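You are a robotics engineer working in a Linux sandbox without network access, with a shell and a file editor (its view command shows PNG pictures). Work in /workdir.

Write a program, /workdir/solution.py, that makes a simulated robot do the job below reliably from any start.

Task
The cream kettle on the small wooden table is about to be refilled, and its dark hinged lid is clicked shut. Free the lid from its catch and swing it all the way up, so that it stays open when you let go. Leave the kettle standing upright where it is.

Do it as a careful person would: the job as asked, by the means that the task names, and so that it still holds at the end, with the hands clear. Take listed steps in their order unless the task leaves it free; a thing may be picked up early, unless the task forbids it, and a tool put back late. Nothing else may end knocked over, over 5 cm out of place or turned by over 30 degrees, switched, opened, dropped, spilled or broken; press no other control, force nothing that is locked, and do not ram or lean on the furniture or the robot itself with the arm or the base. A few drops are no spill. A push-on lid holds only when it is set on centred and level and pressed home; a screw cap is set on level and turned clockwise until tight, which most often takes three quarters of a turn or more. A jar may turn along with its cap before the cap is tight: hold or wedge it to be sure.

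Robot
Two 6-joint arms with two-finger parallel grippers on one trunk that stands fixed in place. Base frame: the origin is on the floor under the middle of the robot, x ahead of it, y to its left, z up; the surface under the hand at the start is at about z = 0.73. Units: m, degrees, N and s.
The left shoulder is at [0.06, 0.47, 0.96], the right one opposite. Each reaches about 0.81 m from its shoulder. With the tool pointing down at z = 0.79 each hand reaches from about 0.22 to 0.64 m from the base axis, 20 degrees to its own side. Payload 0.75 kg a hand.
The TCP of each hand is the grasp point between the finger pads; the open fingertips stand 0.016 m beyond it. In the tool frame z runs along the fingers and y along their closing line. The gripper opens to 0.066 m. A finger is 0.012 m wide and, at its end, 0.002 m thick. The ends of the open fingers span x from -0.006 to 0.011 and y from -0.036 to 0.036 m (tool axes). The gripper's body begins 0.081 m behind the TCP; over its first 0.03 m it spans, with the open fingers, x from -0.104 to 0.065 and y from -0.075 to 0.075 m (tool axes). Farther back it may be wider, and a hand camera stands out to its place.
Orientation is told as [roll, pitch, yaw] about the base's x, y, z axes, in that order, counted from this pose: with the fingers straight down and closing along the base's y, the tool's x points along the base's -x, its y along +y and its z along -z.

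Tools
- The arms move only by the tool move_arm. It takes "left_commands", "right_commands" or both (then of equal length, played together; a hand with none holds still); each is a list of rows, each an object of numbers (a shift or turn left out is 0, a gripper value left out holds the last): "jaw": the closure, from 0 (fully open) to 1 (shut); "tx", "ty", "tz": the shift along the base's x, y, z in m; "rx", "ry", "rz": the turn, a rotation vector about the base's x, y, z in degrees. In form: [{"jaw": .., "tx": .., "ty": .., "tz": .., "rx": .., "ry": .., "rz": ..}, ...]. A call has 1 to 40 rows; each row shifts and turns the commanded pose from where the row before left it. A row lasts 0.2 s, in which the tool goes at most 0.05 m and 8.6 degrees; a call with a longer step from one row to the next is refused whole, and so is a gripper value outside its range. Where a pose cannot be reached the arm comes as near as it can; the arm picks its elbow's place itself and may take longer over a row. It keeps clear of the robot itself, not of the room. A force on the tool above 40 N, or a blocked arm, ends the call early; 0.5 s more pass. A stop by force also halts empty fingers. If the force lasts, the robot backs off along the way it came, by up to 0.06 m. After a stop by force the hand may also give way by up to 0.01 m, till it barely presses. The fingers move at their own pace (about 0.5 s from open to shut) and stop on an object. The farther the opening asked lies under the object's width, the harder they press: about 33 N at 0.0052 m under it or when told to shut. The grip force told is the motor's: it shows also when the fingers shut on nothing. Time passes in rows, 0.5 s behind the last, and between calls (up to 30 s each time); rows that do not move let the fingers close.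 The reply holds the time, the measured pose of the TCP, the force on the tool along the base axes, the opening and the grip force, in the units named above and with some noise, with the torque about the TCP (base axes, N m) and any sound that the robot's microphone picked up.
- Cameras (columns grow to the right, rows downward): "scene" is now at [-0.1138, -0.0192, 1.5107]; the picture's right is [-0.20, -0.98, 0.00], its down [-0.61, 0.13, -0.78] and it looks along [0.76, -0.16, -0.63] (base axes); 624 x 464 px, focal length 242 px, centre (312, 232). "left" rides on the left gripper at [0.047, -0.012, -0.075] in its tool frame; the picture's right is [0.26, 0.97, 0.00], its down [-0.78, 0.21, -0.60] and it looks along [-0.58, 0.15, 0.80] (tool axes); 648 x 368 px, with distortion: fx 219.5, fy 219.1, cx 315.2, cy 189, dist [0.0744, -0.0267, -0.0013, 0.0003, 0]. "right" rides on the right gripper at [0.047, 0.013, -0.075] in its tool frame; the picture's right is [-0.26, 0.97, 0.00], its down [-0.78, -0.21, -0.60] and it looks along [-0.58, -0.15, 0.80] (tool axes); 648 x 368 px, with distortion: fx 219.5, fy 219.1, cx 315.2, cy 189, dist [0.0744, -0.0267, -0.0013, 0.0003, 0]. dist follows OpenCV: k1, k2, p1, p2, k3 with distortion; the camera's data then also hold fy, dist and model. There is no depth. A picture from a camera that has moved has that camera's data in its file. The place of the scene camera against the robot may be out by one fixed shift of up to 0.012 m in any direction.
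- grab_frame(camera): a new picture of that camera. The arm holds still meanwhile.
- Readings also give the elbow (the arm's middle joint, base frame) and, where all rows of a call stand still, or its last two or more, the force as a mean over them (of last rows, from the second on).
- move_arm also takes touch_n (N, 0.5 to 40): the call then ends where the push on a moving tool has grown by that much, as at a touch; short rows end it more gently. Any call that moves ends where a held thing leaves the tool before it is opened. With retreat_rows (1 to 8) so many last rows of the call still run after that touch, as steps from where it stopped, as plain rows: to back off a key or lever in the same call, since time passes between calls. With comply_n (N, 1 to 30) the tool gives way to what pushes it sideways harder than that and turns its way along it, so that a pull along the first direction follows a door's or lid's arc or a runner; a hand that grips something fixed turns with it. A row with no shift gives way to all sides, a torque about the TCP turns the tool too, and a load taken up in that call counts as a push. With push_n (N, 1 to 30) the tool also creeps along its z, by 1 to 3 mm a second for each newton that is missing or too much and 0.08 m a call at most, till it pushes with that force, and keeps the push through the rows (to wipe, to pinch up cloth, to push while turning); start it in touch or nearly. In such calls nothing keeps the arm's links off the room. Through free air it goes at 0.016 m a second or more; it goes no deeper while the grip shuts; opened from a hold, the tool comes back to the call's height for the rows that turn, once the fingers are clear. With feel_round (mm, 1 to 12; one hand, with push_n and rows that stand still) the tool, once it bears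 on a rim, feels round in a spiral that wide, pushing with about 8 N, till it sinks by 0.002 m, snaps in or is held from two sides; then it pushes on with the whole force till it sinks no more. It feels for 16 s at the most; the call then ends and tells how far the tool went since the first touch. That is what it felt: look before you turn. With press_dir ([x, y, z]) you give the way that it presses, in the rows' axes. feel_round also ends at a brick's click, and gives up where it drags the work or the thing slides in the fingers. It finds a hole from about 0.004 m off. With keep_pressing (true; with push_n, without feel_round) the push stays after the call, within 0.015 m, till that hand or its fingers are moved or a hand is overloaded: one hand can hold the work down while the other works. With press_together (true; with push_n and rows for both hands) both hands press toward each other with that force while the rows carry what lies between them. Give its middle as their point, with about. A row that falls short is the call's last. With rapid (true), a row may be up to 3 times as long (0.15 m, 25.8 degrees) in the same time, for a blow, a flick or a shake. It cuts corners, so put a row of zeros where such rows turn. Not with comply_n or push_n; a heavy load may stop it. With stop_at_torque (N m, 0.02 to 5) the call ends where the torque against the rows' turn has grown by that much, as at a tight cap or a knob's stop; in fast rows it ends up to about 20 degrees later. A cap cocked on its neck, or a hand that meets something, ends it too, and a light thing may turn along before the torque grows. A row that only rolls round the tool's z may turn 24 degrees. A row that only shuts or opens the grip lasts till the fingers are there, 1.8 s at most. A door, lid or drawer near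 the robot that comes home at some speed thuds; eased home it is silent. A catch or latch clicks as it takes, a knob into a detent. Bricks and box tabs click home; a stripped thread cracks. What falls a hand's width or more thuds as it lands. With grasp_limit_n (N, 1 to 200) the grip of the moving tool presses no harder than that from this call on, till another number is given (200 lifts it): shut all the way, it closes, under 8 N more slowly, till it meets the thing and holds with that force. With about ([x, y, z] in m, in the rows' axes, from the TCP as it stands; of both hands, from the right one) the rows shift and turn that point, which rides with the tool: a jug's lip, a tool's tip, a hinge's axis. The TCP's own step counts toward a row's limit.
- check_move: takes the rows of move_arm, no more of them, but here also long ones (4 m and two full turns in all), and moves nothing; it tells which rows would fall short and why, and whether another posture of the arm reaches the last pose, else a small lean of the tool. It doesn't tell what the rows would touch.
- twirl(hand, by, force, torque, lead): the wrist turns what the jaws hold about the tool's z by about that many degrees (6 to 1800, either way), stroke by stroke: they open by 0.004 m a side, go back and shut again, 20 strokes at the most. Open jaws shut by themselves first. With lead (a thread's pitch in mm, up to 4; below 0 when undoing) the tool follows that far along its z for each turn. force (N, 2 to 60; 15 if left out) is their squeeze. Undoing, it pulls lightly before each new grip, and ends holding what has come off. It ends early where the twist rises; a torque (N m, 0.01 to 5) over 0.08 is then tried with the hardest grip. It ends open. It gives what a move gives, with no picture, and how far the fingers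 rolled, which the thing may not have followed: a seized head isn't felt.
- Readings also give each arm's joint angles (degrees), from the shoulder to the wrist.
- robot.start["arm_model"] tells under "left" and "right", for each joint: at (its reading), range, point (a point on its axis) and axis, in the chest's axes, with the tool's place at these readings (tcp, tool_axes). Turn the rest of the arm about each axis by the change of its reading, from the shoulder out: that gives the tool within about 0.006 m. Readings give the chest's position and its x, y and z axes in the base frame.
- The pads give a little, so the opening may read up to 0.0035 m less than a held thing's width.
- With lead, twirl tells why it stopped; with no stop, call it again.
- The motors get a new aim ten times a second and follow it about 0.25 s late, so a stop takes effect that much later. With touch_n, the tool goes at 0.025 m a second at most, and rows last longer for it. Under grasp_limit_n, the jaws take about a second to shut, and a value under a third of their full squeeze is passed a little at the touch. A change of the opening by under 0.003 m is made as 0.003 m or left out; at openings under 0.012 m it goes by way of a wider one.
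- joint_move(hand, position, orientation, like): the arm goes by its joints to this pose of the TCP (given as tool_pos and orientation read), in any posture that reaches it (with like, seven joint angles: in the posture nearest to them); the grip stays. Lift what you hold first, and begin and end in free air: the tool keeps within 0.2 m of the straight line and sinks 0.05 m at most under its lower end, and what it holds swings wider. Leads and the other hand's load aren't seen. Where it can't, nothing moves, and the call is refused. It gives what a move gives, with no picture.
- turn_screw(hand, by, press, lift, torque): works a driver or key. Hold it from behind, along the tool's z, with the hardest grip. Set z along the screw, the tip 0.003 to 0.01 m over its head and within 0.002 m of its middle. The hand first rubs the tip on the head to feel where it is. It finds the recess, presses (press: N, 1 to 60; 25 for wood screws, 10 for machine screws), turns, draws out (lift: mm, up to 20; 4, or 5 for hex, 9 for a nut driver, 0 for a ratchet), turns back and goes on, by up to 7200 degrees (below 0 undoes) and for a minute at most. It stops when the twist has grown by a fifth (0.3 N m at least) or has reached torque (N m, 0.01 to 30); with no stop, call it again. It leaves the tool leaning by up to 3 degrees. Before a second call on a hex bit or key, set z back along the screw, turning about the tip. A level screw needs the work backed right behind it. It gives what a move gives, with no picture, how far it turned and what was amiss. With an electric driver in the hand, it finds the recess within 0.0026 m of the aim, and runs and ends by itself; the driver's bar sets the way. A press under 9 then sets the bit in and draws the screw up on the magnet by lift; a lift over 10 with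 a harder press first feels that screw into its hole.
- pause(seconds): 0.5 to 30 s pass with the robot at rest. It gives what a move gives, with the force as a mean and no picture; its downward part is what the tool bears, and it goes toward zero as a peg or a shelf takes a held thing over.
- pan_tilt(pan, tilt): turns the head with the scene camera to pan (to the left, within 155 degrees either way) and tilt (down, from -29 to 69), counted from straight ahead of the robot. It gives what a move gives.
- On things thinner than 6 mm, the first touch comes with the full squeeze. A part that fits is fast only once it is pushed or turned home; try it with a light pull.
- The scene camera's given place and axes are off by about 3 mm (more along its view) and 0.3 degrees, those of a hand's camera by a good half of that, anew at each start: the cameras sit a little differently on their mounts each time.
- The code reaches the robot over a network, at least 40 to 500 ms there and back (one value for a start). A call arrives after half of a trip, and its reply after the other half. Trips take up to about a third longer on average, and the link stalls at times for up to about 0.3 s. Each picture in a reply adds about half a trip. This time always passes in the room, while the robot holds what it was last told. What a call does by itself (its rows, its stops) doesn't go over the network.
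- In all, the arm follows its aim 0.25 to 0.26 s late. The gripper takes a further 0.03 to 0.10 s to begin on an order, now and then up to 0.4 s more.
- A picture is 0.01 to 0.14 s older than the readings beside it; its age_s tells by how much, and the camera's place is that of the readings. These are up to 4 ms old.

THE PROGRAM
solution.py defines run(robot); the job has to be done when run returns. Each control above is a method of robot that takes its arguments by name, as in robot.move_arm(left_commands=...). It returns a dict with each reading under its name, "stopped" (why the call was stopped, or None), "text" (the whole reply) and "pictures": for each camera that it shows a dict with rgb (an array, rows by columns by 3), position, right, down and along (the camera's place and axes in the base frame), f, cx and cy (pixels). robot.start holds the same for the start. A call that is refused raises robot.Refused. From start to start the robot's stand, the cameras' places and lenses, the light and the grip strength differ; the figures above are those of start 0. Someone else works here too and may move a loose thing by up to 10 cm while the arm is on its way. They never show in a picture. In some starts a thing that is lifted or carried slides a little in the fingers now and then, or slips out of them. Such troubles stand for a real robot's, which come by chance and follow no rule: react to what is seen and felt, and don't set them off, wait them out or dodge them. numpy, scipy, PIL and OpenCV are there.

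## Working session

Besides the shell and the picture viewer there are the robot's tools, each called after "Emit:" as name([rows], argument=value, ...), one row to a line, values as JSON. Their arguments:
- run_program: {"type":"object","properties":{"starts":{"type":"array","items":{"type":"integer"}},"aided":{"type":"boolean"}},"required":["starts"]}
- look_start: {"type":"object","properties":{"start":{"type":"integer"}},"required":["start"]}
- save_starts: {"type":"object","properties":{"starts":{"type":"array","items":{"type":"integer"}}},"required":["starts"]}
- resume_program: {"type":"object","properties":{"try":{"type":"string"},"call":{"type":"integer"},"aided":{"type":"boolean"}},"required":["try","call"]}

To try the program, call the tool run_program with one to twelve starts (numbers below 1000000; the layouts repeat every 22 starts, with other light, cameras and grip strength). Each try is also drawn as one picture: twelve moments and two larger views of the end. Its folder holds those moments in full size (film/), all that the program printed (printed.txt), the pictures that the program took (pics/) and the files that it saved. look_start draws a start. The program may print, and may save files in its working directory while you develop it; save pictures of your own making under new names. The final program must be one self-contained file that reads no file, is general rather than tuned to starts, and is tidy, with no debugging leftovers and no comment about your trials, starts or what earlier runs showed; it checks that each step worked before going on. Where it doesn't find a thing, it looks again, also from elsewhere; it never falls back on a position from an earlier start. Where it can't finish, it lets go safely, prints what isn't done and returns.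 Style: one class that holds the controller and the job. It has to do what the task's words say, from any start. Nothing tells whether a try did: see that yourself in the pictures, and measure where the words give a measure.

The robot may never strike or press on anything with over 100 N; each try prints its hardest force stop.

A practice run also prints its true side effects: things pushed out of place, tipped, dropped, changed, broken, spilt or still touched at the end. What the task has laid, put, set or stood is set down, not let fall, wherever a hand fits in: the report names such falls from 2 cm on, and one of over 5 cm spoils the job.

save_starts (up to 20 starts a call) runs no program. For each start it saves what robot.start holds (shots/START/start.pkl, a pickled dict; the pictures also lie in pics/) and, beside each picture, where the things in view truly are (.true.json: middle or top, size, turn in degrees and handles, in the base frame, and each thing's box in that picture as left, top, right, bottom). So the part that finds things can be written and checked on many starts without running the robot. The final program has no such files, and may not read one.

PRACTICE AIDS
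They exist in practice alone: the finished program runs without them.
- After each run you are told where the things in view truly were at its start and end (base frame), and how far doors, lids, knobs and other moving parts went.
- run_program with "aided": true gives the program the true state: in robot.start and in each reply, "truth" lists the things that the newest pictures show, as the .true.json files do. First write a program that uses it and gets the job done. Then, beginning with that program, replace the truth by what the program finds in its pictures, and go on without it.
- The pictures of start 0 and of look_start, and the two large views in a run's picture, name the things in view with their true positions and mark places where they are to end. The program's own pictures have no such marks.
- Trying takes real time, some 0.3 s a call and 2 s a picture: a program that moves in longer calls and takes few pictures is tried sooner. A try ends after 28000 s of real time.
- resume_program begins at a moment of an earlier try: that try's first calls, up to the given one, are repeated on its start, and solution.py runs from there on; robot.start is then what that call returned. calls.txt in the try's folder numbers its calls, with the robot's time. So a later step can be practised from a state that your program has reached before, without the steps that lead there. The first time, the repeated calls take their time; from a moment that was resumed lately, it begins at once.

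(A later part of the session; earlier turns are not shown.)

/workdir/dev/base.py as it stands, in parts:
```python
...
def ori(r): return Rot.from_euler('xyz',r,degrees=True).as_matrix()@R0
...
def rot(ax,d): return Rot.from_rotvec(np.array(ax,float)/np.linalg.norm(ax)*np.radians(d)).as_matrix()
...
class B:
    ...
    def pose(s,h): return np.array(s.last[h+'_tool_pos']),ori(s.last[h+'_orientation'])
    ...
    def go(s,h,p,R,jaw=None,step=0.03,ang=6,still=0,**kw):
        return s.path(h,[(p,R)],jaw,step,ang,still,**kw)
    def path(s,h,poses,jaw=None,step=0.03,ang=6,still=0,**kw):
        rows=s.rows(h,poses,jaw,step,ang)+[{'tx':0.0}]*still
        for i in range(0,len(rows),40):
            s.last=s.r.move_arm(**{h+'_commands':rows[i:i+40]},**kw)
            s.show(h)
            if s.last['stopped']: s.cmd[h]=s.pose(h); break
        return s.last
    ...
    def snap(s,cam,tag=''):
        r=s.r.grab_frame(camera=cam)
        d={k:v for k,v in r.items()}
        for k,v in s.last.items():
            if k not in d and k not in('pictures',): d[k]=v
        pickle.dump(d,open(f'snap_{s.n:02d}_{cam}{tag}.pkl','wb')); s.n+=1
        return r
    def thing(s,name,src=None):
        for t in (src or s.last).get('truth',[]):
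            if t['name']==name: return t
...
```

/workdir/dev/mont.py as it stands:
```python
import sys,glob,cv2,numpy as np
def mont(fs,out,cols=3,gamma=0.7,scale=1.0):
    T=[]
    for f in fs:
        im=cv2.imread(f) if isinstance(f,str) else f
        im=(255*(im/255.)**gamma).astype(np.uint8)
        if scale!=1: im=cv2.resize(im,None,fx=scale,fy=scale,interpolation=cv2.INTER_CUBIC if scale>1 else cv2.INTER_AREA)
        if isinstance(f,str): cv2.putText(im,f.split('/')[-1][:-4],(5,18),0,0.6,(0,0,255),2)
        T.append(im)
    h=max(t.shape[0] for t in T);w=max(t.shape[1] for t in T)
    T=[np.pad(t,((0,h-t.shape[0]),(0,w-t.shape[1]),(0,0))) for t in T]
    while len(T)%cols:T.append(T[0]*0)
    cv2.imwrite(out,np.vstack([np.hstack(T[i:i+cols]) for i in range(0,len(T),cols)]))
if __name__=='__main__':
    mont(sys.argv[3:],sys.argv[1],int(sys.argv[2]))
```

View /workdir/dev/v.png

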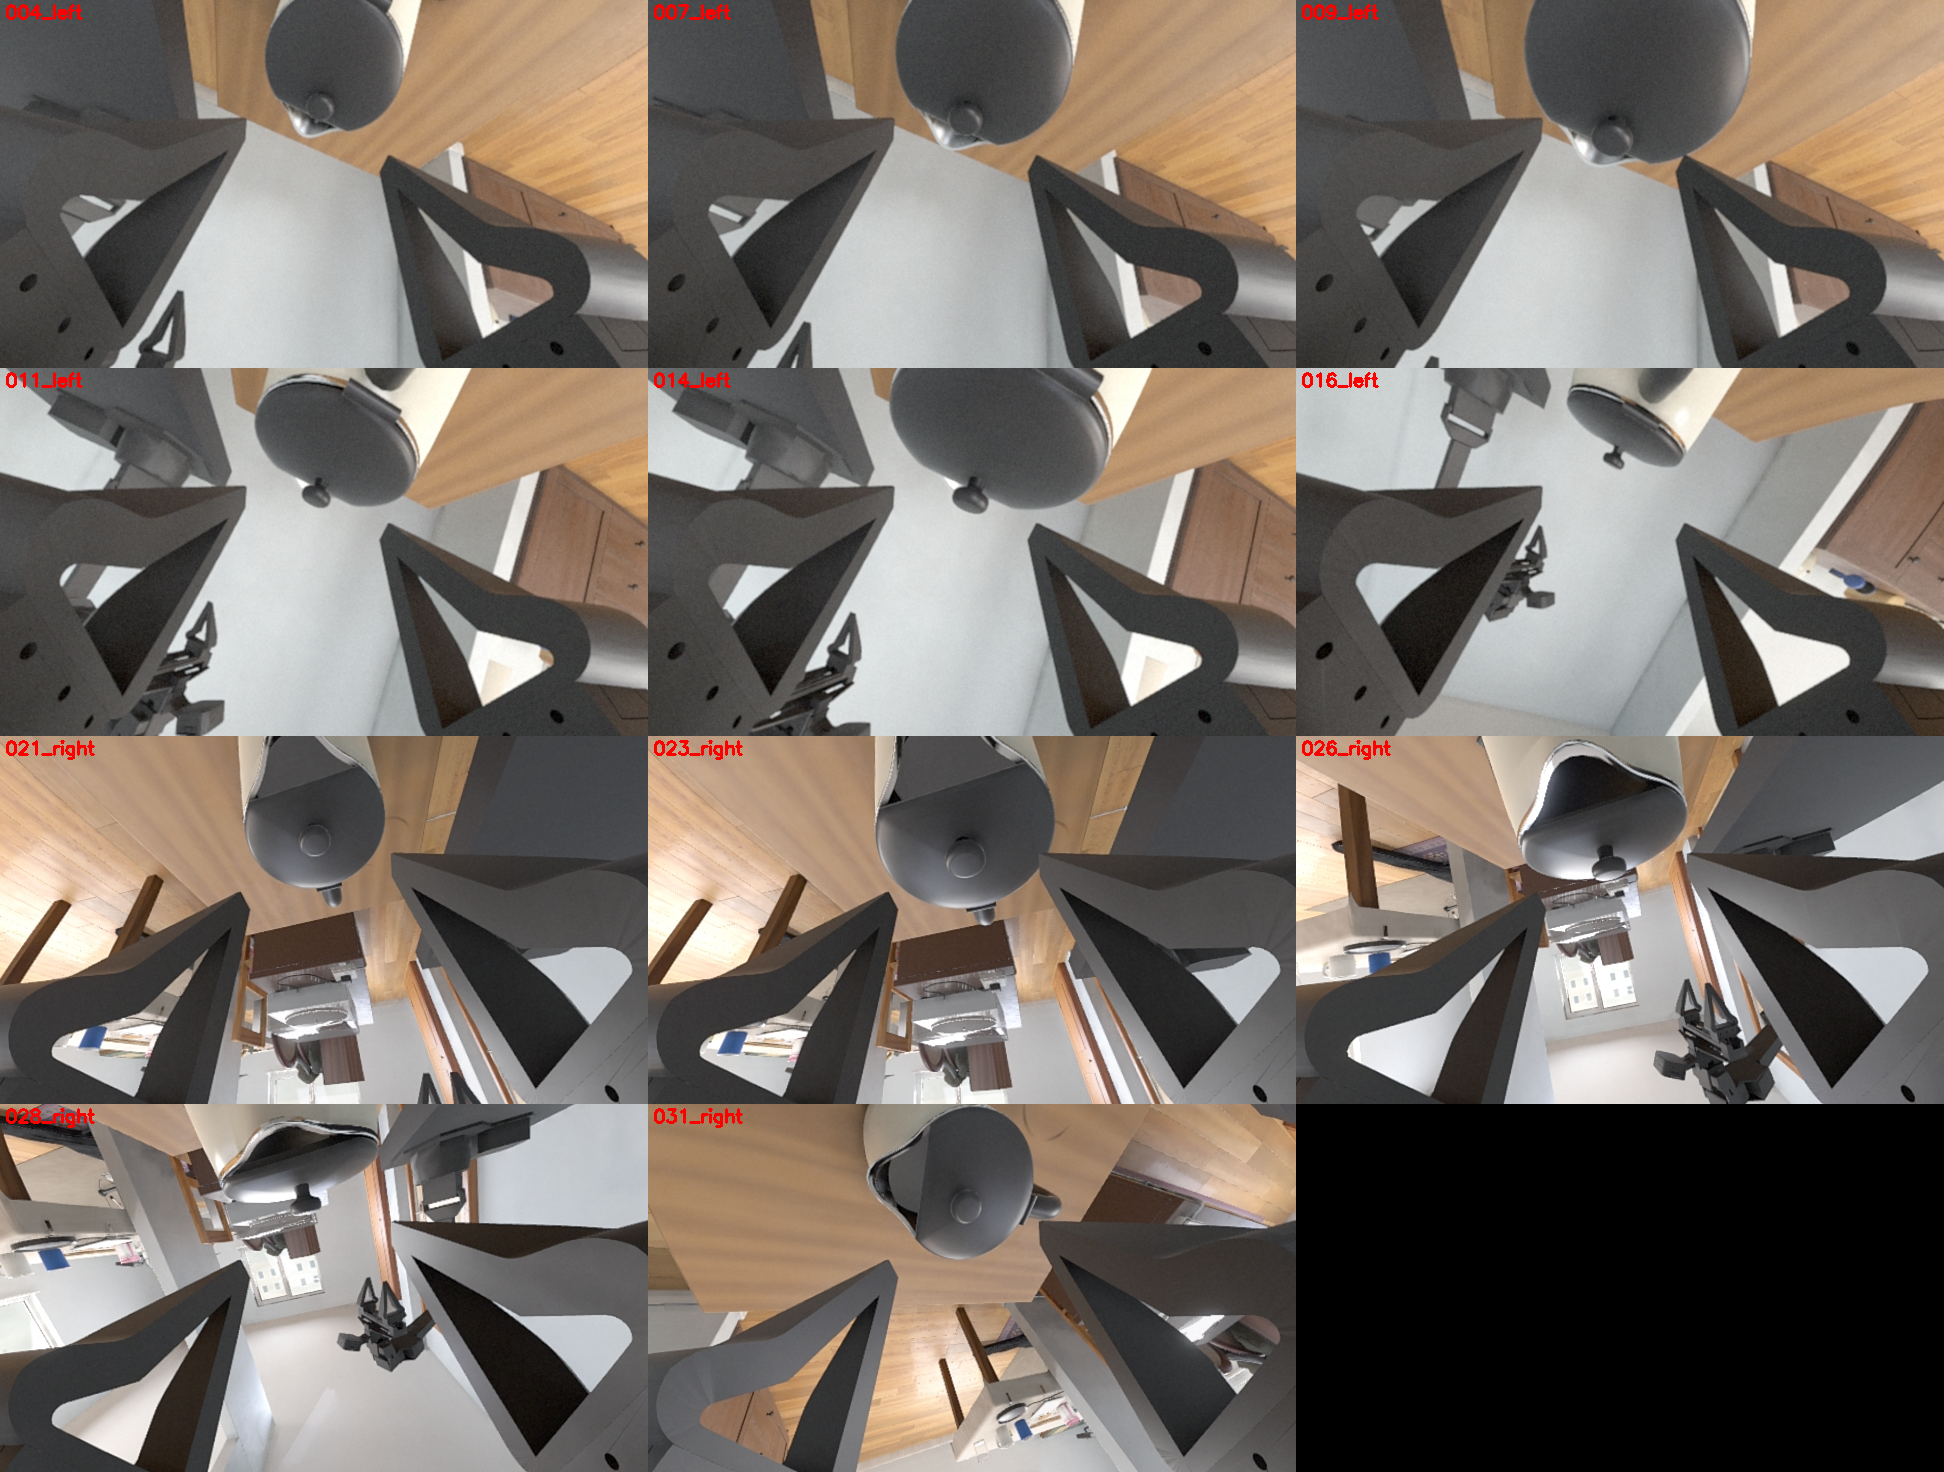

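```bash
cd /workdir; cat > /tmp/z.py <<'E'
import sys;sys.path.insert(0,'dev')
from mont import *
P='runs/003_start0/pics/'
L=[cv2.imread(P+n+'.png')[0:180,220:460] for n in('016_left','014_left','028_right','026_right','023_right','009_left')]
mont(L,'dev/v.png',2,0.6,3.5)
E
python3 /tmp/z.py
```

```text
(no output)
```

View /workdir/dev/v.png

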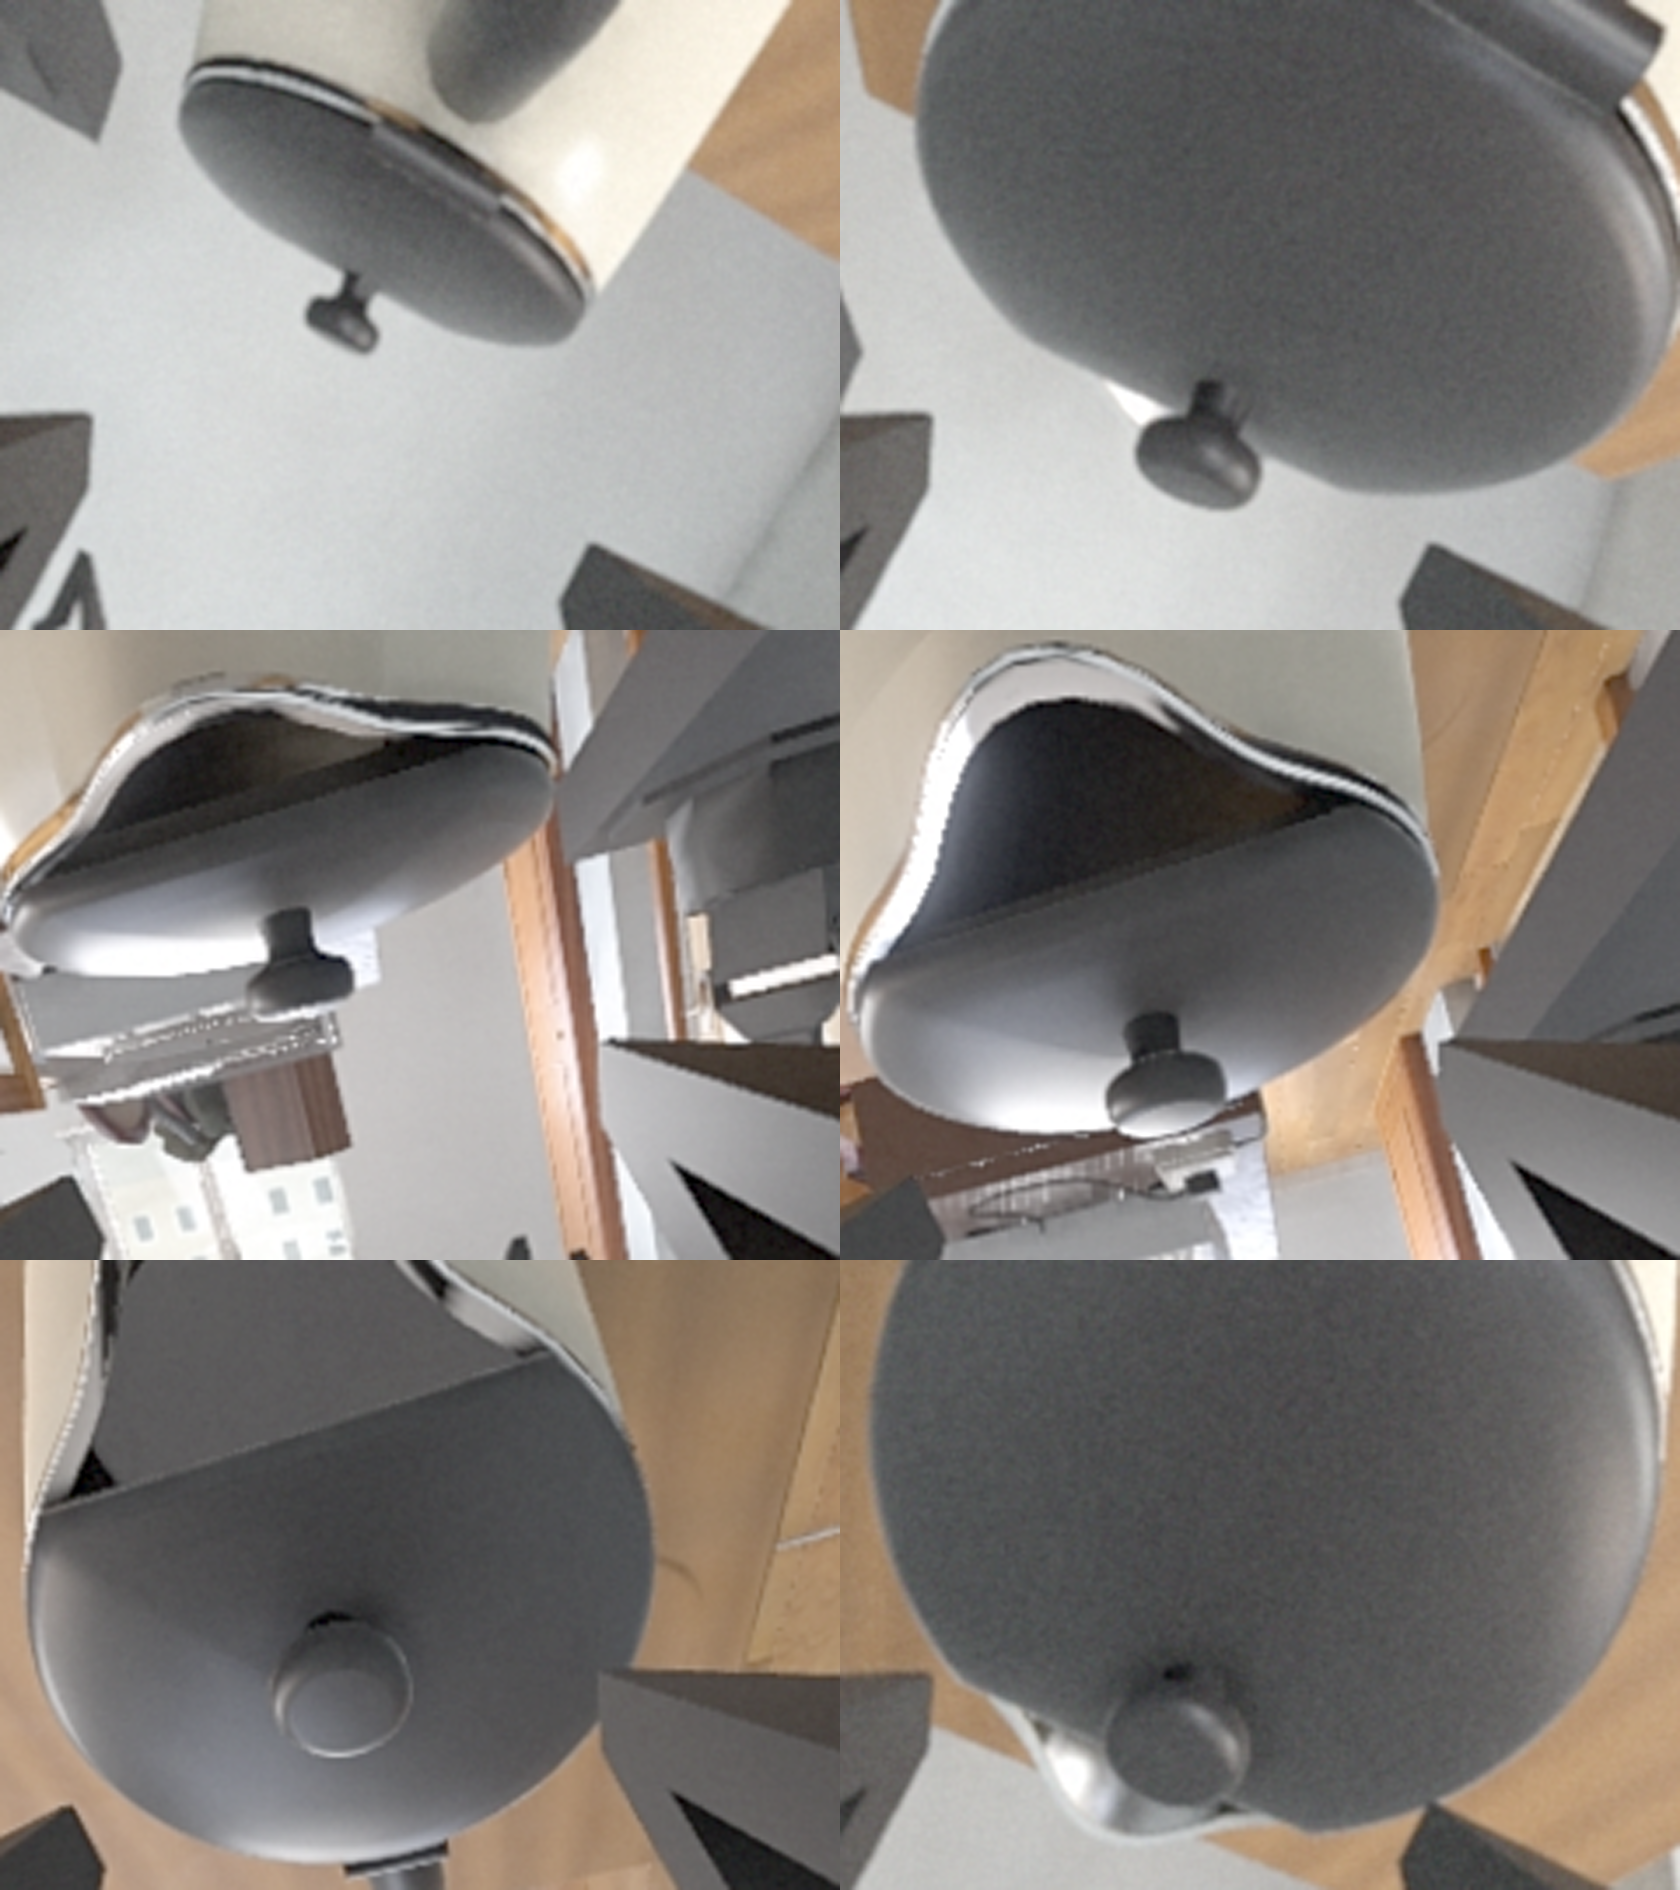

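```bash
cd /workdir; cat > dev/cam.py <<'E'
import numpy as np,cv2,pickle
def proj(p,X,R=None,t=None):
    R=np.array([p['right'],p['down'],p['along']]) if R is None else R
    t=np.array(p['position']) if t is None else t
    c=(np.atleast_2d(X)-t)@R.T
    x,y=c[:,0]/c[:,2],c[:,1]/c[:,2]
    k1,k2,p1,p2,k3=p.get('dist',np.zeros(5))
    r2=x*x+y*y; g=1+k1*r2+k2*r2**2+k3*r2**3
    xd=x*g+2*p1*x*y+p2*(r2+2*x*x); yd=y*g+p1*(r2+2*y*y)+2*p2*x*y
    return np.c_[p['f']*xd+p['cx'],p.get('fy',p['f'])*yd+p['cy']]
E
cat > /tmp/z.py <<'E'
import sys;sys.path.insert(0,'dev')
from mont import *;from cam import *;from base import *
L=[]
for f in sorted(glob.glob('runs/003_start0/snap_*'))[1:]:
    d=pickle.load(open(f,'rb')); (c,p),=d['pictures'].items()
    im=p['rgb'][:,:,::-1].copy()
    a=np.linspace(0,6.283,60)
    for X in (np.c_[.389+.06*np.cos(a),-.032+.06*np.sin(a),0*a+.929],np.c_[.389+.0105*np.cos(a),-.048+.0105*np.sin(a),0*a+.952]):
        cv2.polylines(im,[(proj(p,X)*16).astype(np.int32)],True,(0,255,0),1,cv2.LINE_AA,4)
    P=np.array(d[c+'_tool_pos']);R=ori(d[c+'_orientation'])
    for q in ([0,0,0],[-.006,.033,.016],[.011,.033,.016],[-.006,-.033,.016],[.011,-.033,.016],[.006,.033,.016],[.006,-.033,.016]):
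        cv2.circle(im,tuple(proj(p,P+R@np.array(q))[0].astype(int)),2,(0,0,255),-1)
    print(c,R.T@(p['position']-P),(np.array([p['right'],p['down'],p['along']])@R).ravel(),[t.get('box') for t in d['truth']])
    L.append(im[:230,130:520])
mont(L,'dev/v.png',3,0.7,1.5)
E
python3 /tmp/z.py
```

```text
left [ 0.0477 -0.0126 -0.0766] [ 0.2552  0.9668  0.001  -0.7761  0.2053 -0.5963 -0.5767  0.1514  0.8028] [None, None, None]
left [ 0.0476 -0.0126 -0.0763] [ 0.2558  0.9668  0.0009 -0.7752  0.2056 -0.5973 -0.5776  0.1521  0.802 ] [None, None, None]
left [ 0.0472 -0.0127 -0.0762] [ 0.2557  0.9668 -0.0007 -0.7761  0.2048 -0.5964 -0.5765  0.1529  0.8027] [None, None, None]
left [ 0.0471 -0.0123 -0.0768] [ 0.2552  0.9669 -0.0015 -0.7758  0.2039 -0.5973 -0.5771  0.1536  0.802 ] [None, None]
left [ 0.0476 -0.0126 -0.0767] [ 0.2551  0.967   0.0014 -0.7758  0.2056 -0.5966 -0.5771  0.151   0.8026] [None, None]
left [ 0.0469 -0.0124 -0.0762] [ 0.2557  0.9667 -0.0004 -0.7758  0.205  -0.5968 -0.5769  0.1529  0.8023] [None, None]
right [ 0.0481  0.0118 -0.075 ] [-0.2554  0.9669 -0.0003 -0.7757 -0.2051 -0.5968 -0.5771 -0.1522  0.8023] [None, None]
right [ 0.0476  0.012  -0.0754] [-0.2561  0.9666  0.0007 -0.7763 -0.2052 -0.596  -0.5759 -0.1532  0.803 ] [None, None]
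right [ 0.0478  0.0117 -0.0754] [-0.2565  0.9665  0.0003 -0.7758 -0.2058 -0.5964 -0.5763 -0.1533  0.8027] [None, None, None]
right [ 0.0477  0.0119 -0.0762] [-0.256   0.9666  0.0006 -0.776  -0.2051 -0.5965 -0.5764 -0.1534  0.8026] [None, None]
right [ 0.047   0.0117 -0.0753] [-0.2566  0.9665  0.0004 -0.7752 -0.2055 -0.5974 -0.5772 -0.1536  0.8021] [None, None]
```

View /workdir/dev/v.png

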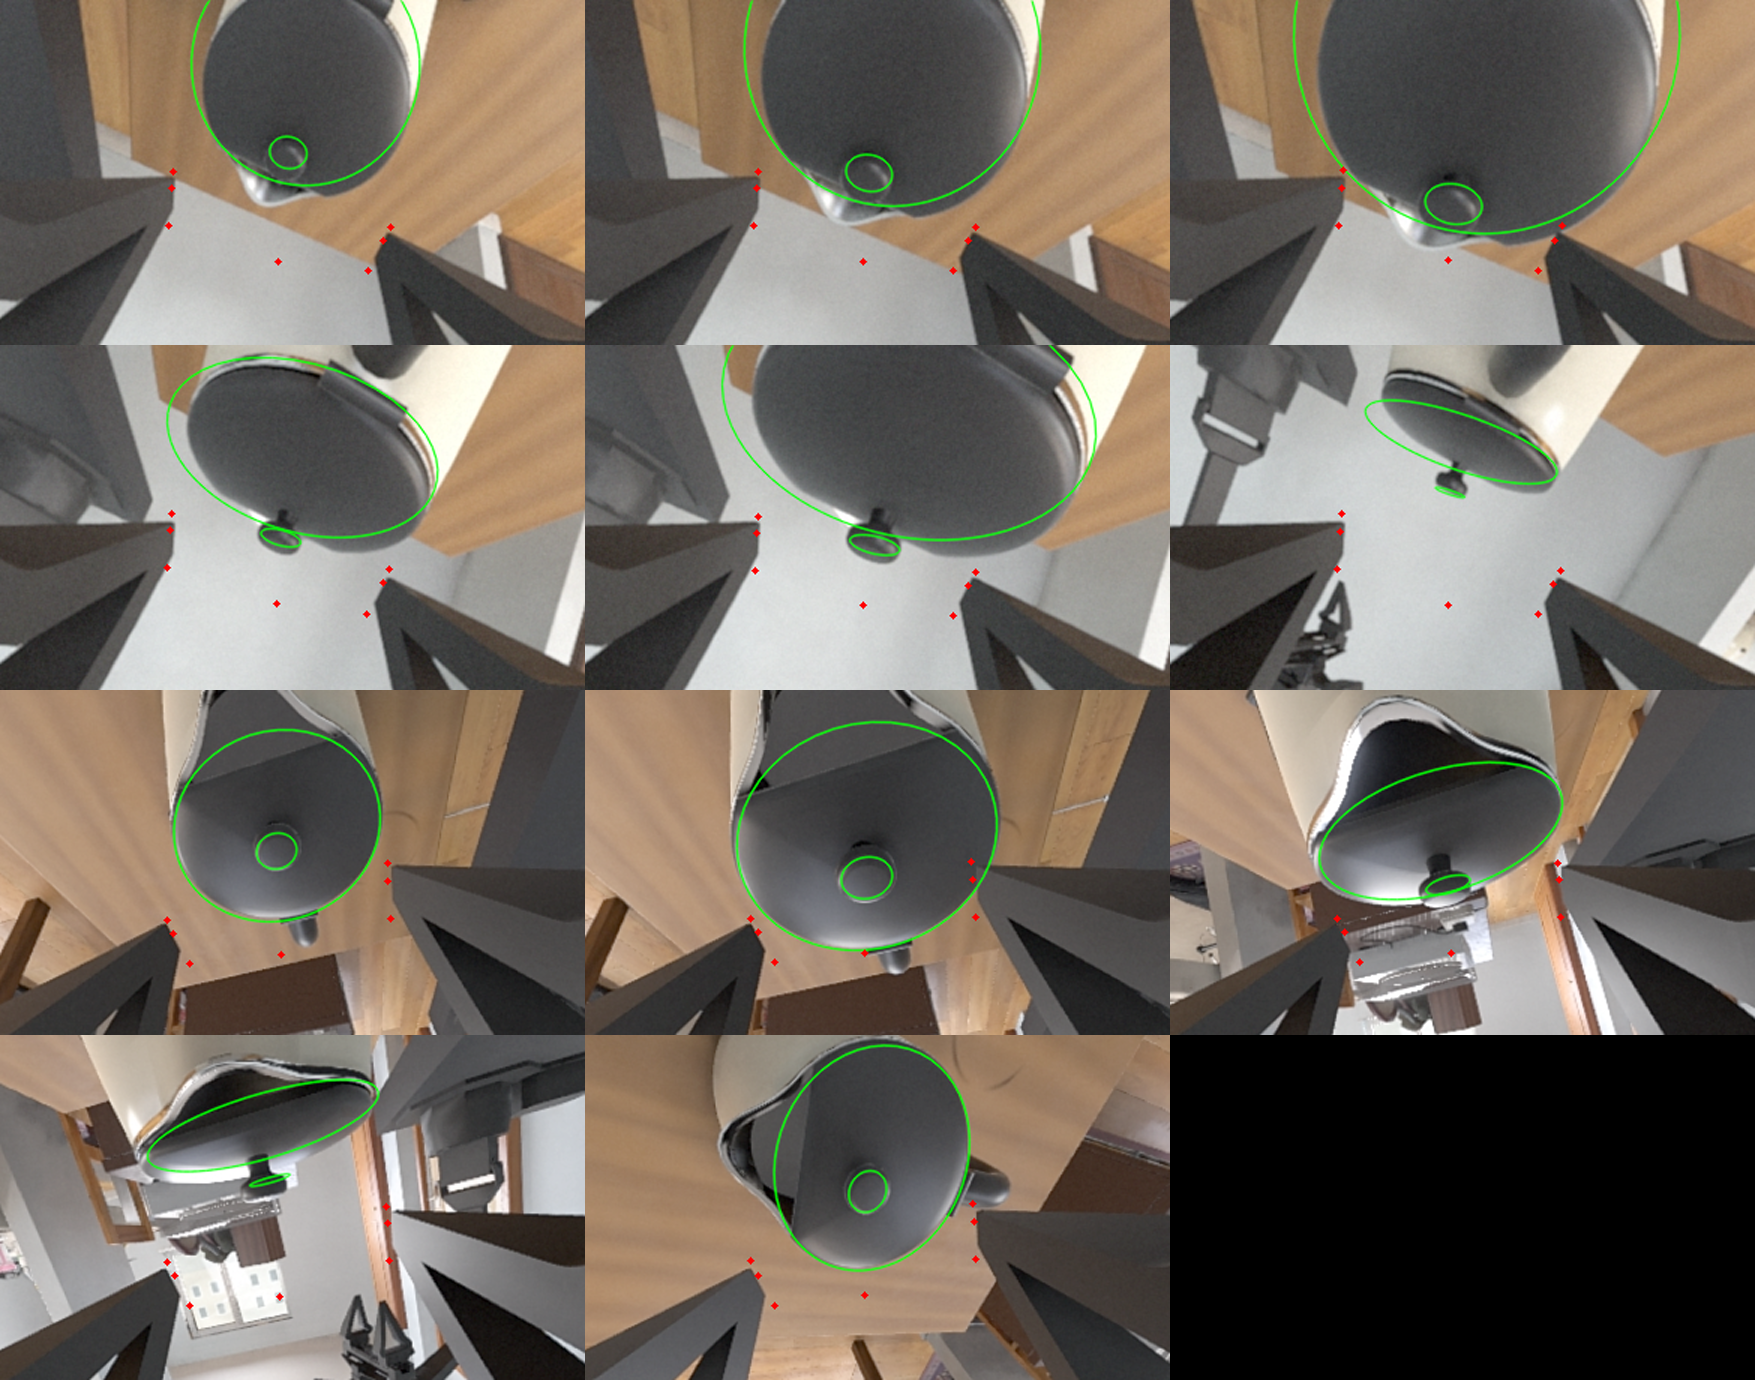

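```bash
cd /workdir; cat >> dev/base.py <<'E'
def tr(b):
    l=b.thing('kettle lid');k=b.thing('kettle')
    if l and k: print('     TRUTH lid',l['now'],l['handles'],'kettle',k['centre'],k['yaw'],k['tilt'], [x for x in b.last['text'].split('\n') if not x.startswith(('left','right','chest','head','time'))])
E
cat dev/base.py > solution.py; cat >> solution.py <<'E'
def run(robot):
    b=B(robot)
    lid=b.thing('kettle lid'); k=np.array(lid['handles'][0]); piv=np.array(lid['pivot'])
    b.go('right',[0.3,-0.28,1.12],ori([0,0,30]))
    R=rot([-1,0,0],25)@ori([0,0,-90])
    b.go('left',k-R[:,2]*.06,R,still=2)
    b.go('right',k+[0,-.12,.06],rot([-1,0,0],-70)@ori([0,0,90]))
    b.go('left',k-R[:,2]*.02,R,still=2); b.snap('left')
    tgt=k-R[:,2]*.0
    b.go('left',tgt,R,step=.005,still=2); b.snap('left'); tr(b)
    e=tgt-b.pose('left')[0]
    b.go('left',b.cmd['left'][0]+e,R,step=.005,still=2); b.snap('left'); b.snap('right'); tr(b)
    b.go('left',*b.cmd['left'],jaw=1.0,still=4); b.snap('left');b.snap('right'); tr(b)
    p0=b.cmd['left'][0]
    for a in list(range(3,31,3))+[38,46,54,62,70,76,82]:
        Q=rot([-1,0,0],a)
        b.go('left',piv+Q@(p0-piv),rot([-1,0,0],a*.8)@R,step=.004,ang=2,still=2); tr(b)
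        if a in(15,30,54,82): b.snap('left');b.snap('right')
    b.go('left',*b.cmd['left'],jaw=0.3,still=4);tr(b)
    p,R=b.cmd['left']
    b.go('left',p-R[:,2]*.05,R,step=.01,still=2);tr(b);b.snap('left');b.snap('right')
E
```

```text
(no output)
```

Emit:
run_program(starts=[0], aided=true)

```text
start 0: the program ran to its end; ended at 51 s after 42 calls; force stops 0; side effects: none; picture: runs/004_start0/film.png
truly, at the start (base frame, m): kettle lid middle [0.389, -0.032, 0.929], turned to -0.0 degrees (shut 0.0, open 82.0); kettle middle [0.389, -0.004, 0.828], turned 90.0 degrees
truly, at the end (base frame, m): kettle lid middle [0.389, -0.035, 0.929], turned to -0.0 degrees (shut 0.0, open 82.0); kettle middle [0.389, -0.007, 0.828], turned 91.0 degrees
truly, parts that move: kettle lid turns from 0 (shut) to 82 (open) degrees: -0 at the start, -0 to 0.1 on the way, -0 at the end; kettle switch turns from 0 (shut) to 14 (open) degrees: -0 at the start, -0 to -0 on the way, 0 at the end
[16.8, -16.7, -11.8] T [0.22, -0.26, -0.09] w 0.0222 32.5 q [42.9, 27.2, 0.0, 89.1, 70.7, 43.9, -93.4] stop None pics [] {}
     TRUTH lid 0.1 [[0.389, -0.021, 0.961]] kettle [0.387, 0.007, 0.832] 89.0 7 []
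left t 37.9 pos [ 0.3879 -0.0019  0.9624] err [ -1.7      1.4362 -40.8491] rerr [ 3.8  2.6 -1.6] F [16.8, -17.2, -16.3] T [0.28, -0.33, 0.18] w 0.0222 32.9 q [41.0, 26.6, 0.0, 94.1, 83.0, 45.5, -106.0] stop None pics [] {}
     TRUTH lid 0.1 [[0.39, -0.012, 0.964]] kettle [0.388, 0.011, 0.834] 90.0 10 []
left t 40.1 pos [0.3884 0.0085 0.9624] err [ -1.2      1.2075 -44.3485] rerr [ 4.3  2.9 -1.3] F [16.8, -16.2, -18.7] T [0.44, -0.29, 0.18] w 0.0222 32.7 q [39.2, 26.5, 0.0, 98.5, 93.7, 49.0, -116.7] stop None pics [] {}
     TRUTH lid 0.1 [[0.391, -0.001, 0.966]] kettle [0.388, 0.016, 0.835] 90.0 12 []
left t 42.3 pos [0.3879 0.0181 0.9903] err [ -1.7     -0.2048 -18.4346] rerr [ 1.7  2.1 -1.4] F [-2.7, 0.6, 0.8] T [0.31, -0.1, 0.28] w 0.0 25.8 q [37.5, 24.9, 0.0, 101.9, 103.7, 55.2, -125.5] stop stopped in row 6 (left hand): the held thing left the tool; the commanded pose is now the measured one pics [] {}
     TRUTH lid -0.0 [[0.39, -0.051, 0.952]] kettle [0.389, -0.007, 0.828] 91.0 0 ['stopped in row 6 (left hand): the held thing left the tool; the commanded pose is now the measured one']
left t 44.5 pos [0.3906 0.0236 0.9998] err [ 1.     -3.0869 -9.4067] rerr [1.  0.7 0.1] F [9.0, -8.1, -4.7] T [0.28, -0.02, 0.28] w 0.0 25.1 q [36.8, 24.8, 0.0, 104.3, 111.1, 58.6, -132.8] stop None pics [] {}
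     TRUTH lid -0.0 [[0.39, -0.051, 0.952]] kettle [0.389, -0.007, 0.828] 91.0 0 []
left t 46.2 pos [0.3907 0.0338 1.0123] err [ 1.1    -1.2725  3.4999] rerr [-0.1 -0.6  0.1] F [4.9, -5.3, 1.9] T [0.4, -0.02, 0.18] w 0.0 25.8 q [35.6, 24.8, 0.0, 106.2, 115.6, 64.4, -137.8] stop None pics [] {}
     TRUTH lid -0.0 [[0.39, -0.051, 0.952]] kettle [0.389, -0.007, 0.828] 91.0 0 []
left t 48.4 pos [0.3906 0.0348 1.0121] err [ 1.     -0.2725  3.2999] rerr [-0.2 -0.2  0.1] F [0.6, -1.2, 1.8] T [0.18, 0.03, 0.32] w 0.0468 0.0 q [35.5, 24.8, 0.0, 106.4, 115.9, 64.6, -137.7] stop None pics [] {}
     TRUTH lid -0.0 [[0.39, -0.051, 0.952]] kettle [0.389, -0.007, 0.828] 91.0 0 []
left t 50.4 pos [0.3908 0.0832 1.002 ] err [ 1.2    -1.8698 -6.2765] rerr [0.3 1.3 0.1] F [12.4, -10.1, -7.9] T [0.24, 0.12, 0.31] w 0.0468 0.0 q [29.5, 22.4, 0.0, 113.1, 112.3, 69.9, -138.4] stop None pics [] {}
     TRUTH lid -0.0 [[0.39, -0.051, 0.952]] kettle [0.389, -0.007, 0.828] 91.0 0 []
```

```bash
cd /workdir; cut -c1-190 runs/004_start0/printed.txt; python3 dev/mont.py dev/v.png 4 $(ls runs/004_start0/pics/*_{left,right}.png | sort | tail -n +3)
```

```text
right t 2.0 pos [ 0.3018 -0.2769  1.1209] err [1.8 3.1 0.9] rerr [ 0.1  1.2 -0.4] F [12.2, 10.3, 9.2] T [-0.07, -0.05, -0.06] w 0.066 0.0 q [38.1, -7.9, 0.0, 87.3, 0.9, 101.5, 8.5] stop None
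left t 6.2 pos [ 0.3864 -0.0211  1.0044] err [-2.6     1.5429 -1.9785] rerr [ 0.3  1.6 -0.6] F [-19.7, 22.0, -8.1] T [-0.16, -0.29, 0.13] w 0.066 0.2 q [50.8, 36.6, 0.0, 49.4, 17.1, 76.1, -4
right t 10.0 pos [ 0.3827 -0.1706  1.0135] err [-6.3 -2.6  1.5] rerr [-0.2  1.   1. ] F [-14.2, -3.5, -0.9] T [-0.33, -0.09, -0.29] w 0.066 0.2 q [18.9, 7.3, 0.0, 116.7, 81.8, 64.7, -117.9] 
left t 11.4 pos [ 0.3882 -0.0385  0.9706] err [-0.8     1.0476  0.4738] rerr [ 0.1  1.5 -0.4] F [2.7, -3.6, 5.8] T [0.31, 0.17, -0.07] w 0.066 0.1 q [51.8, 40.5, 0.0, 49.2, 17.2, 72.1, -40.9
left t 13.4 pos [ 0.3884 -0.0451  0.9559] err [-0.6  2.9  3.9] rerr [-0.   1.4 -0.4] F [-0.2, 2.7, 6.3] T [0.33, 0.14, -0.04] w 0.066 0.0 q [52.2, 41.9, 0.0, 49.3, 17.2, 70.2, -41.1] stop No
     TRUTH lid -0.0 [[0.389, -0.048, 0.952]] kettle [0.389, -0.004, 0.828] 90.0 0 []
left t 14.8 pos [ 0.3887 -0.0454  0.9558] err [-0.9  5.5  7.7] rerr [-0.1  1.3 -0.4] F [-14.0, 20.9, 2.4] T [0.4, 0.05, -0.03] w 0.0657 0.1 q [52.3, 42.0, 0.0, 49.3, 17.2, 70.1, -41.1] stop 
     TRUTH lid -0.0 [[0.389, -0.048, 0.952]] kettle [0.389, -0.004, 0.828] 90.0 0 []
left t 17.2 pos [ 0.3874 -0.0486  0.9563] err [-2.2  2.3  8.2] rerr [-0.4  1.  -0.7] F [-16.2, 22.2, -0.5] T [-0.32, -0.21, 0.1] w 0.0225 33.0 q [52.6, 42.2, 0.0, 48.9, 17.2, 69.9, -41.2] st
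     TRUTH lid -0.0 [[0.389, -0.05, 0.952]] kettle [0.388, -0.006, 0.828] 92.0 0 []
left t 19.0 pos [ 0.3877 -0.0484  0.9562] err [-1.9     1.3936  4.0492] rerr [ 0.1  1.2 -0.9] F [12.6, -16.6, 14.2] T [0.68, -0.11, 0.03] w 0.0225 33.0 q [52.1, 40.9, 0.0, 51.8, 19.1, 67.2, 
     TRUTH lid -0.0 [[0.389, -0.05, 0.952]] kettle [0.388, -0.006, 0.828] 92.0 0 []
left t 20.4 pos [ 0.3875 -0.0478  0.956 ] err [-2.1     0.6768 -0.1381] rerr [ 0.3  1.3 -0.9] F [14.4, -17.7, 11.7] T [0.79, -0.19, 0.03] w 0.0225 32.4 q [51.6, 39.5, 0.0, 55.0, 21.3, 64.3, 
     TRUTH lid -0.0 [[0.389, -0.05, 0.952]] kettle [0.388, -0.006, 0.828] 92.0 0 []
left t 21.8 pos [ 0.3876 -0.0469  0.9562] err [-2.      0.053  -3.8511] rerr [ 0.2  1.4 -1. ] F [15.5, -21.1, 9.0] T [0.65, -0.18, -0.01] w 0.0225 32.6 q [51.0, 38.0, 0.0, 58.6, 24.1, 60.9, 
     TRUTH lid -0.0 [[0.389, -0.05, 0.952]] kettle [0.388, -0.006, 0.828] 92.0 0 []
left t 23.2 pos [ 0.3876 -0.0464  0.9563] err [-2.     -1.1734 -7.5789] rerr [ 0.8  1.3 -0.9] F [15.6, -21.2, 6.6] T [0.61, -0.2, -0.05] w 0.0225 32.6 q [50.6, 36.9, 0.0, 61.0, 26.0, 58.5, -
     TRUTH lid 0.0 [[0.389, -0.05, 0.952]] kettle [0.388, -0.006, 0.828] 92.0 0 []
left t 24.6 pos [ 0.386  -0.0446  0.9566] err [ -3.6     -1.2978 -11.0112] rerr [ 0.6  1.2 -1.5] F [14.6, -19.8, 3.9] T [0.38, -0.27, -0.13] w 0.0225 33.3 q [50.0, 35.3, 0.0, 64.9, 29.6, 55.
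     TRUTH lid 0.0 [[0.388, -0.049, 0.953]] kettle [0.387, -0.005, 0.828] 91.0 0 []
left t 26.4 pos [ 0.3861 -0.0422  0.9573] err [ -3.5     -1.0149 -13.9376] rerr [ 1.3  1.3 -1.5] F [15.6, -22.2, 2.8] T [0.48, -0.23, -0.23] w 0.0225 33.6 q [49.4, 34.3, 0.0, 67.2, 31.9, 53.
     TRUTH lid 0.0 [[0.388, -0.047, 0.954]] kettle [0.387, -0.004, 0.828] 90.0 1 []
left t 27.9 pos [ 0.386  -0.0389  0.9582] err [ -3.6     -0.0189 -16.5482] rerr [ 1.6  1.4 -1.5] F [16.2, -21.8, 1.2] T [0.47, -0.11, -0.28] w 0.0225 33.3 q [48.7, 33.0, 0.0, 70.1, 35.3, 51.
     TRUTH lid 0.0 [[0.388, -0.044, 0.954]] kettle [0.387, -0.003, 0.829] 90.0 2 []
left t 29.3 pos [ 0.3863 -0.037   0.9583] err [ -3.3     -0.6035 -19.8335] rerr [ 1.6  1.9 -1.7] F [17.3, -20.9, 0.0] T [0.52, -0.14, -0.35] w 0.0225 32.7 q [48.0, 32.3, 0.0, 72.5, 39.3, 49.
     TRUTH lid 0.0 [[0.388, -0.043, 0.955]] kettle [0.387, -0.002, 0.829] 90.0 2 []
left t 30.7 pos [ 0.3865 -0.0337  0.9591] err [ -3.1      0.0382 -22.2841] rerr [ 2.2  1.8 -1.5] F [17.3, -20.2, -1.6] T [0.37, -0.06, -0.3] w 0.0222 33.2 q [47.4, 31.3, 0.0, 74.9, 42.4, 48.
     TRUTH lid 0.0 [[0.388, -0.04, 0.956]] kettle [0.387, -0.001, 0.83] 90.0 3 []
left t 32.1 pos [ 0.3868 -0.0312  0.9593] err [ -2.8     -0.2866 -25.1911] rerr [ 2.2  2.2 -1.8] F [18.6, -20.0, -2.9] T [0.45, -0.09, -0.35] w 0.0222 33.4 q [46.6, 30.6, 0.0, 77.2, 46.9, 47
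     TRUTH lid 0.1 [[0.388, -0.038, 0.957]] kettle [0.387, 0.0, 0.83] 89.0 3 []
left t 34.3 pos [ 0.3871 -0.0216  0.9608] err [ -2.5      1.0269 -31.211 ] rerr [ 3.1  2.3 -1.6] F [18.0, -18.9, -7.6] T [0.32, -0.13, -0.38] w 0.0222 33.0 q [44.7, 28.5, 0.0, 83.5, 58.1, 44
     TRUTH lid 0.1 [[0.388, -0.029, 0.959]] kettle [0.387, 0.004, 0.831] 89.0 5 []
left t 36.1 pos [ 0.3872 -0.0122  0.9619] err [ -2.4      1.1745 -36.4045] rerr [ 3.4  2.5 -1.5] F [16.8, -16.7, -11.8] T [0.22, -0.26, -0.09] w 0.0222 32.5 q [42.9, 27.2, 0.0, 89.1, 70.7, 4
     TRUTH lid 0.1 [[0.389, -0.021, 0.961]] kettle [0.387, 0.007, 0.832] 89.0 7 []
left t 37.9 pos [ 0.3879 -0.0019  0.9624] err [ -1.7      1.4362 -40.8491] rerr [ 3.8  2.6 -1.6] F [16.8, -17.2, -16.3] T [0.28, -0.33, 0.18] w 0.0222 32.9 q [41.0, 26.6, 0.0, 94.1, 83.0, 45
     TRUTH lid 0.1 [[0.39, -0.012, 0.964]] kettle [0.388, 0.011, 0.834] 90.0 10 []
left t 40.1 pos [0.3884 0.0085 0.9624] err [ -1.2      1.2075 -44.3485] rerr [ 4.3  2.9 -1.3] F [16.8, -16.2, -18.7] T [0.44, -0.29, 0.18] w 0.0222 32.7 q [39.2, 26.5, 0.0, 98.5, 93.7, 49.0,
     TRUTH lid 0.1 [[0.391, -0.001, 0.966]] kettle [0.388, 0.016, 0.835] 90.0 12 []
left t 42.3 pos [0.3879 0.0181 0.9903] err [ -1.7     -0.2048 -18.4346] rerr [ 1.7  2.1 -1.4] F [-2.7, 0.6, 0.8] T [0.31, -0.1, 0.28] w 0.0 25.8 q [37.5, 24.9, 0.0, 101.9, 103.7, 55.2, -125.
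     TRUTH lid -0.0 [[0.39, -0.051, 0.952]] kettle [0.389, -0.007, 0.828] 91.0 0 ['stopped in row 6 (left hand): the held thing left the tool; the commanded pose is now the measured one']
left t 44.5 pos [0.3906 0.0236 0.9998] err [ 1.     -3.0869 -9.4067] rerr [1.  0.7 0.1] F [9.0, -8.1, -4.7] T [0.28, -0.02, 0.28] w 0.0 25.1 q [36.8, 24.8, 0.0, 104.3, 111.1, 58.6, -132.8] s
     TRUTH lid -0.0 [[0.39, -0.051, 0.952]] kettle [0.389, -0.007, 0.828] 91.0 0 []
left t 46.2 pos [0.3907 0.0338 1.0123] err [ 1.1    -1.2725  3.4999] rerr [-0.1 -0.6  0.1] F [4.9, -5.3, 1.9] T [0.4, -0.02, 0.18] w 0.0 25.8 q [35.6, 24.8, 0.0, 106.2, 115.6, 64.4, -137.8] 
     TRUTH lid -0.0 [[0.39, -0.051, 0.952]] kettle [0.389, -0.007, 0.828] 91.0 0 []
left t 48.4 pos [0.3906 0.0348 1.0121] err [ 1.     -0.2725  3.2999] rerr [-0.2 -0.2  0.1] F [0.6, -1.2, 1.8] T [0.18, 0.03, 0.32] w 0.0468 0.0 q [35.5, 24.8, 0.0, 106.4, 115.9, 64.6, -137.7
     TRUTH lid -0.0 [[0.39, -0.051, 0.952]] kettle [0.389, -0.007, 0.828] 91.0 0 []
left t 50.4 pos [0.3908 0.0832 1.002 ] err [ 1.2    -1.8698 -6.2765] rerr [0.3 1.3 0.1] F [12.4, -10.1, -7.9] T [0.24, 0.12, 0.31] w 0.0468 0.0 q [29.5, 22.4, 0.0, 113.1, 112.3, 69.9, -138.4
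     TRUTH lid -0.0 [[0.39, -0.051, 0.952]] kettle [0.389, -0.007, 0.828] 91.0 0 []
```

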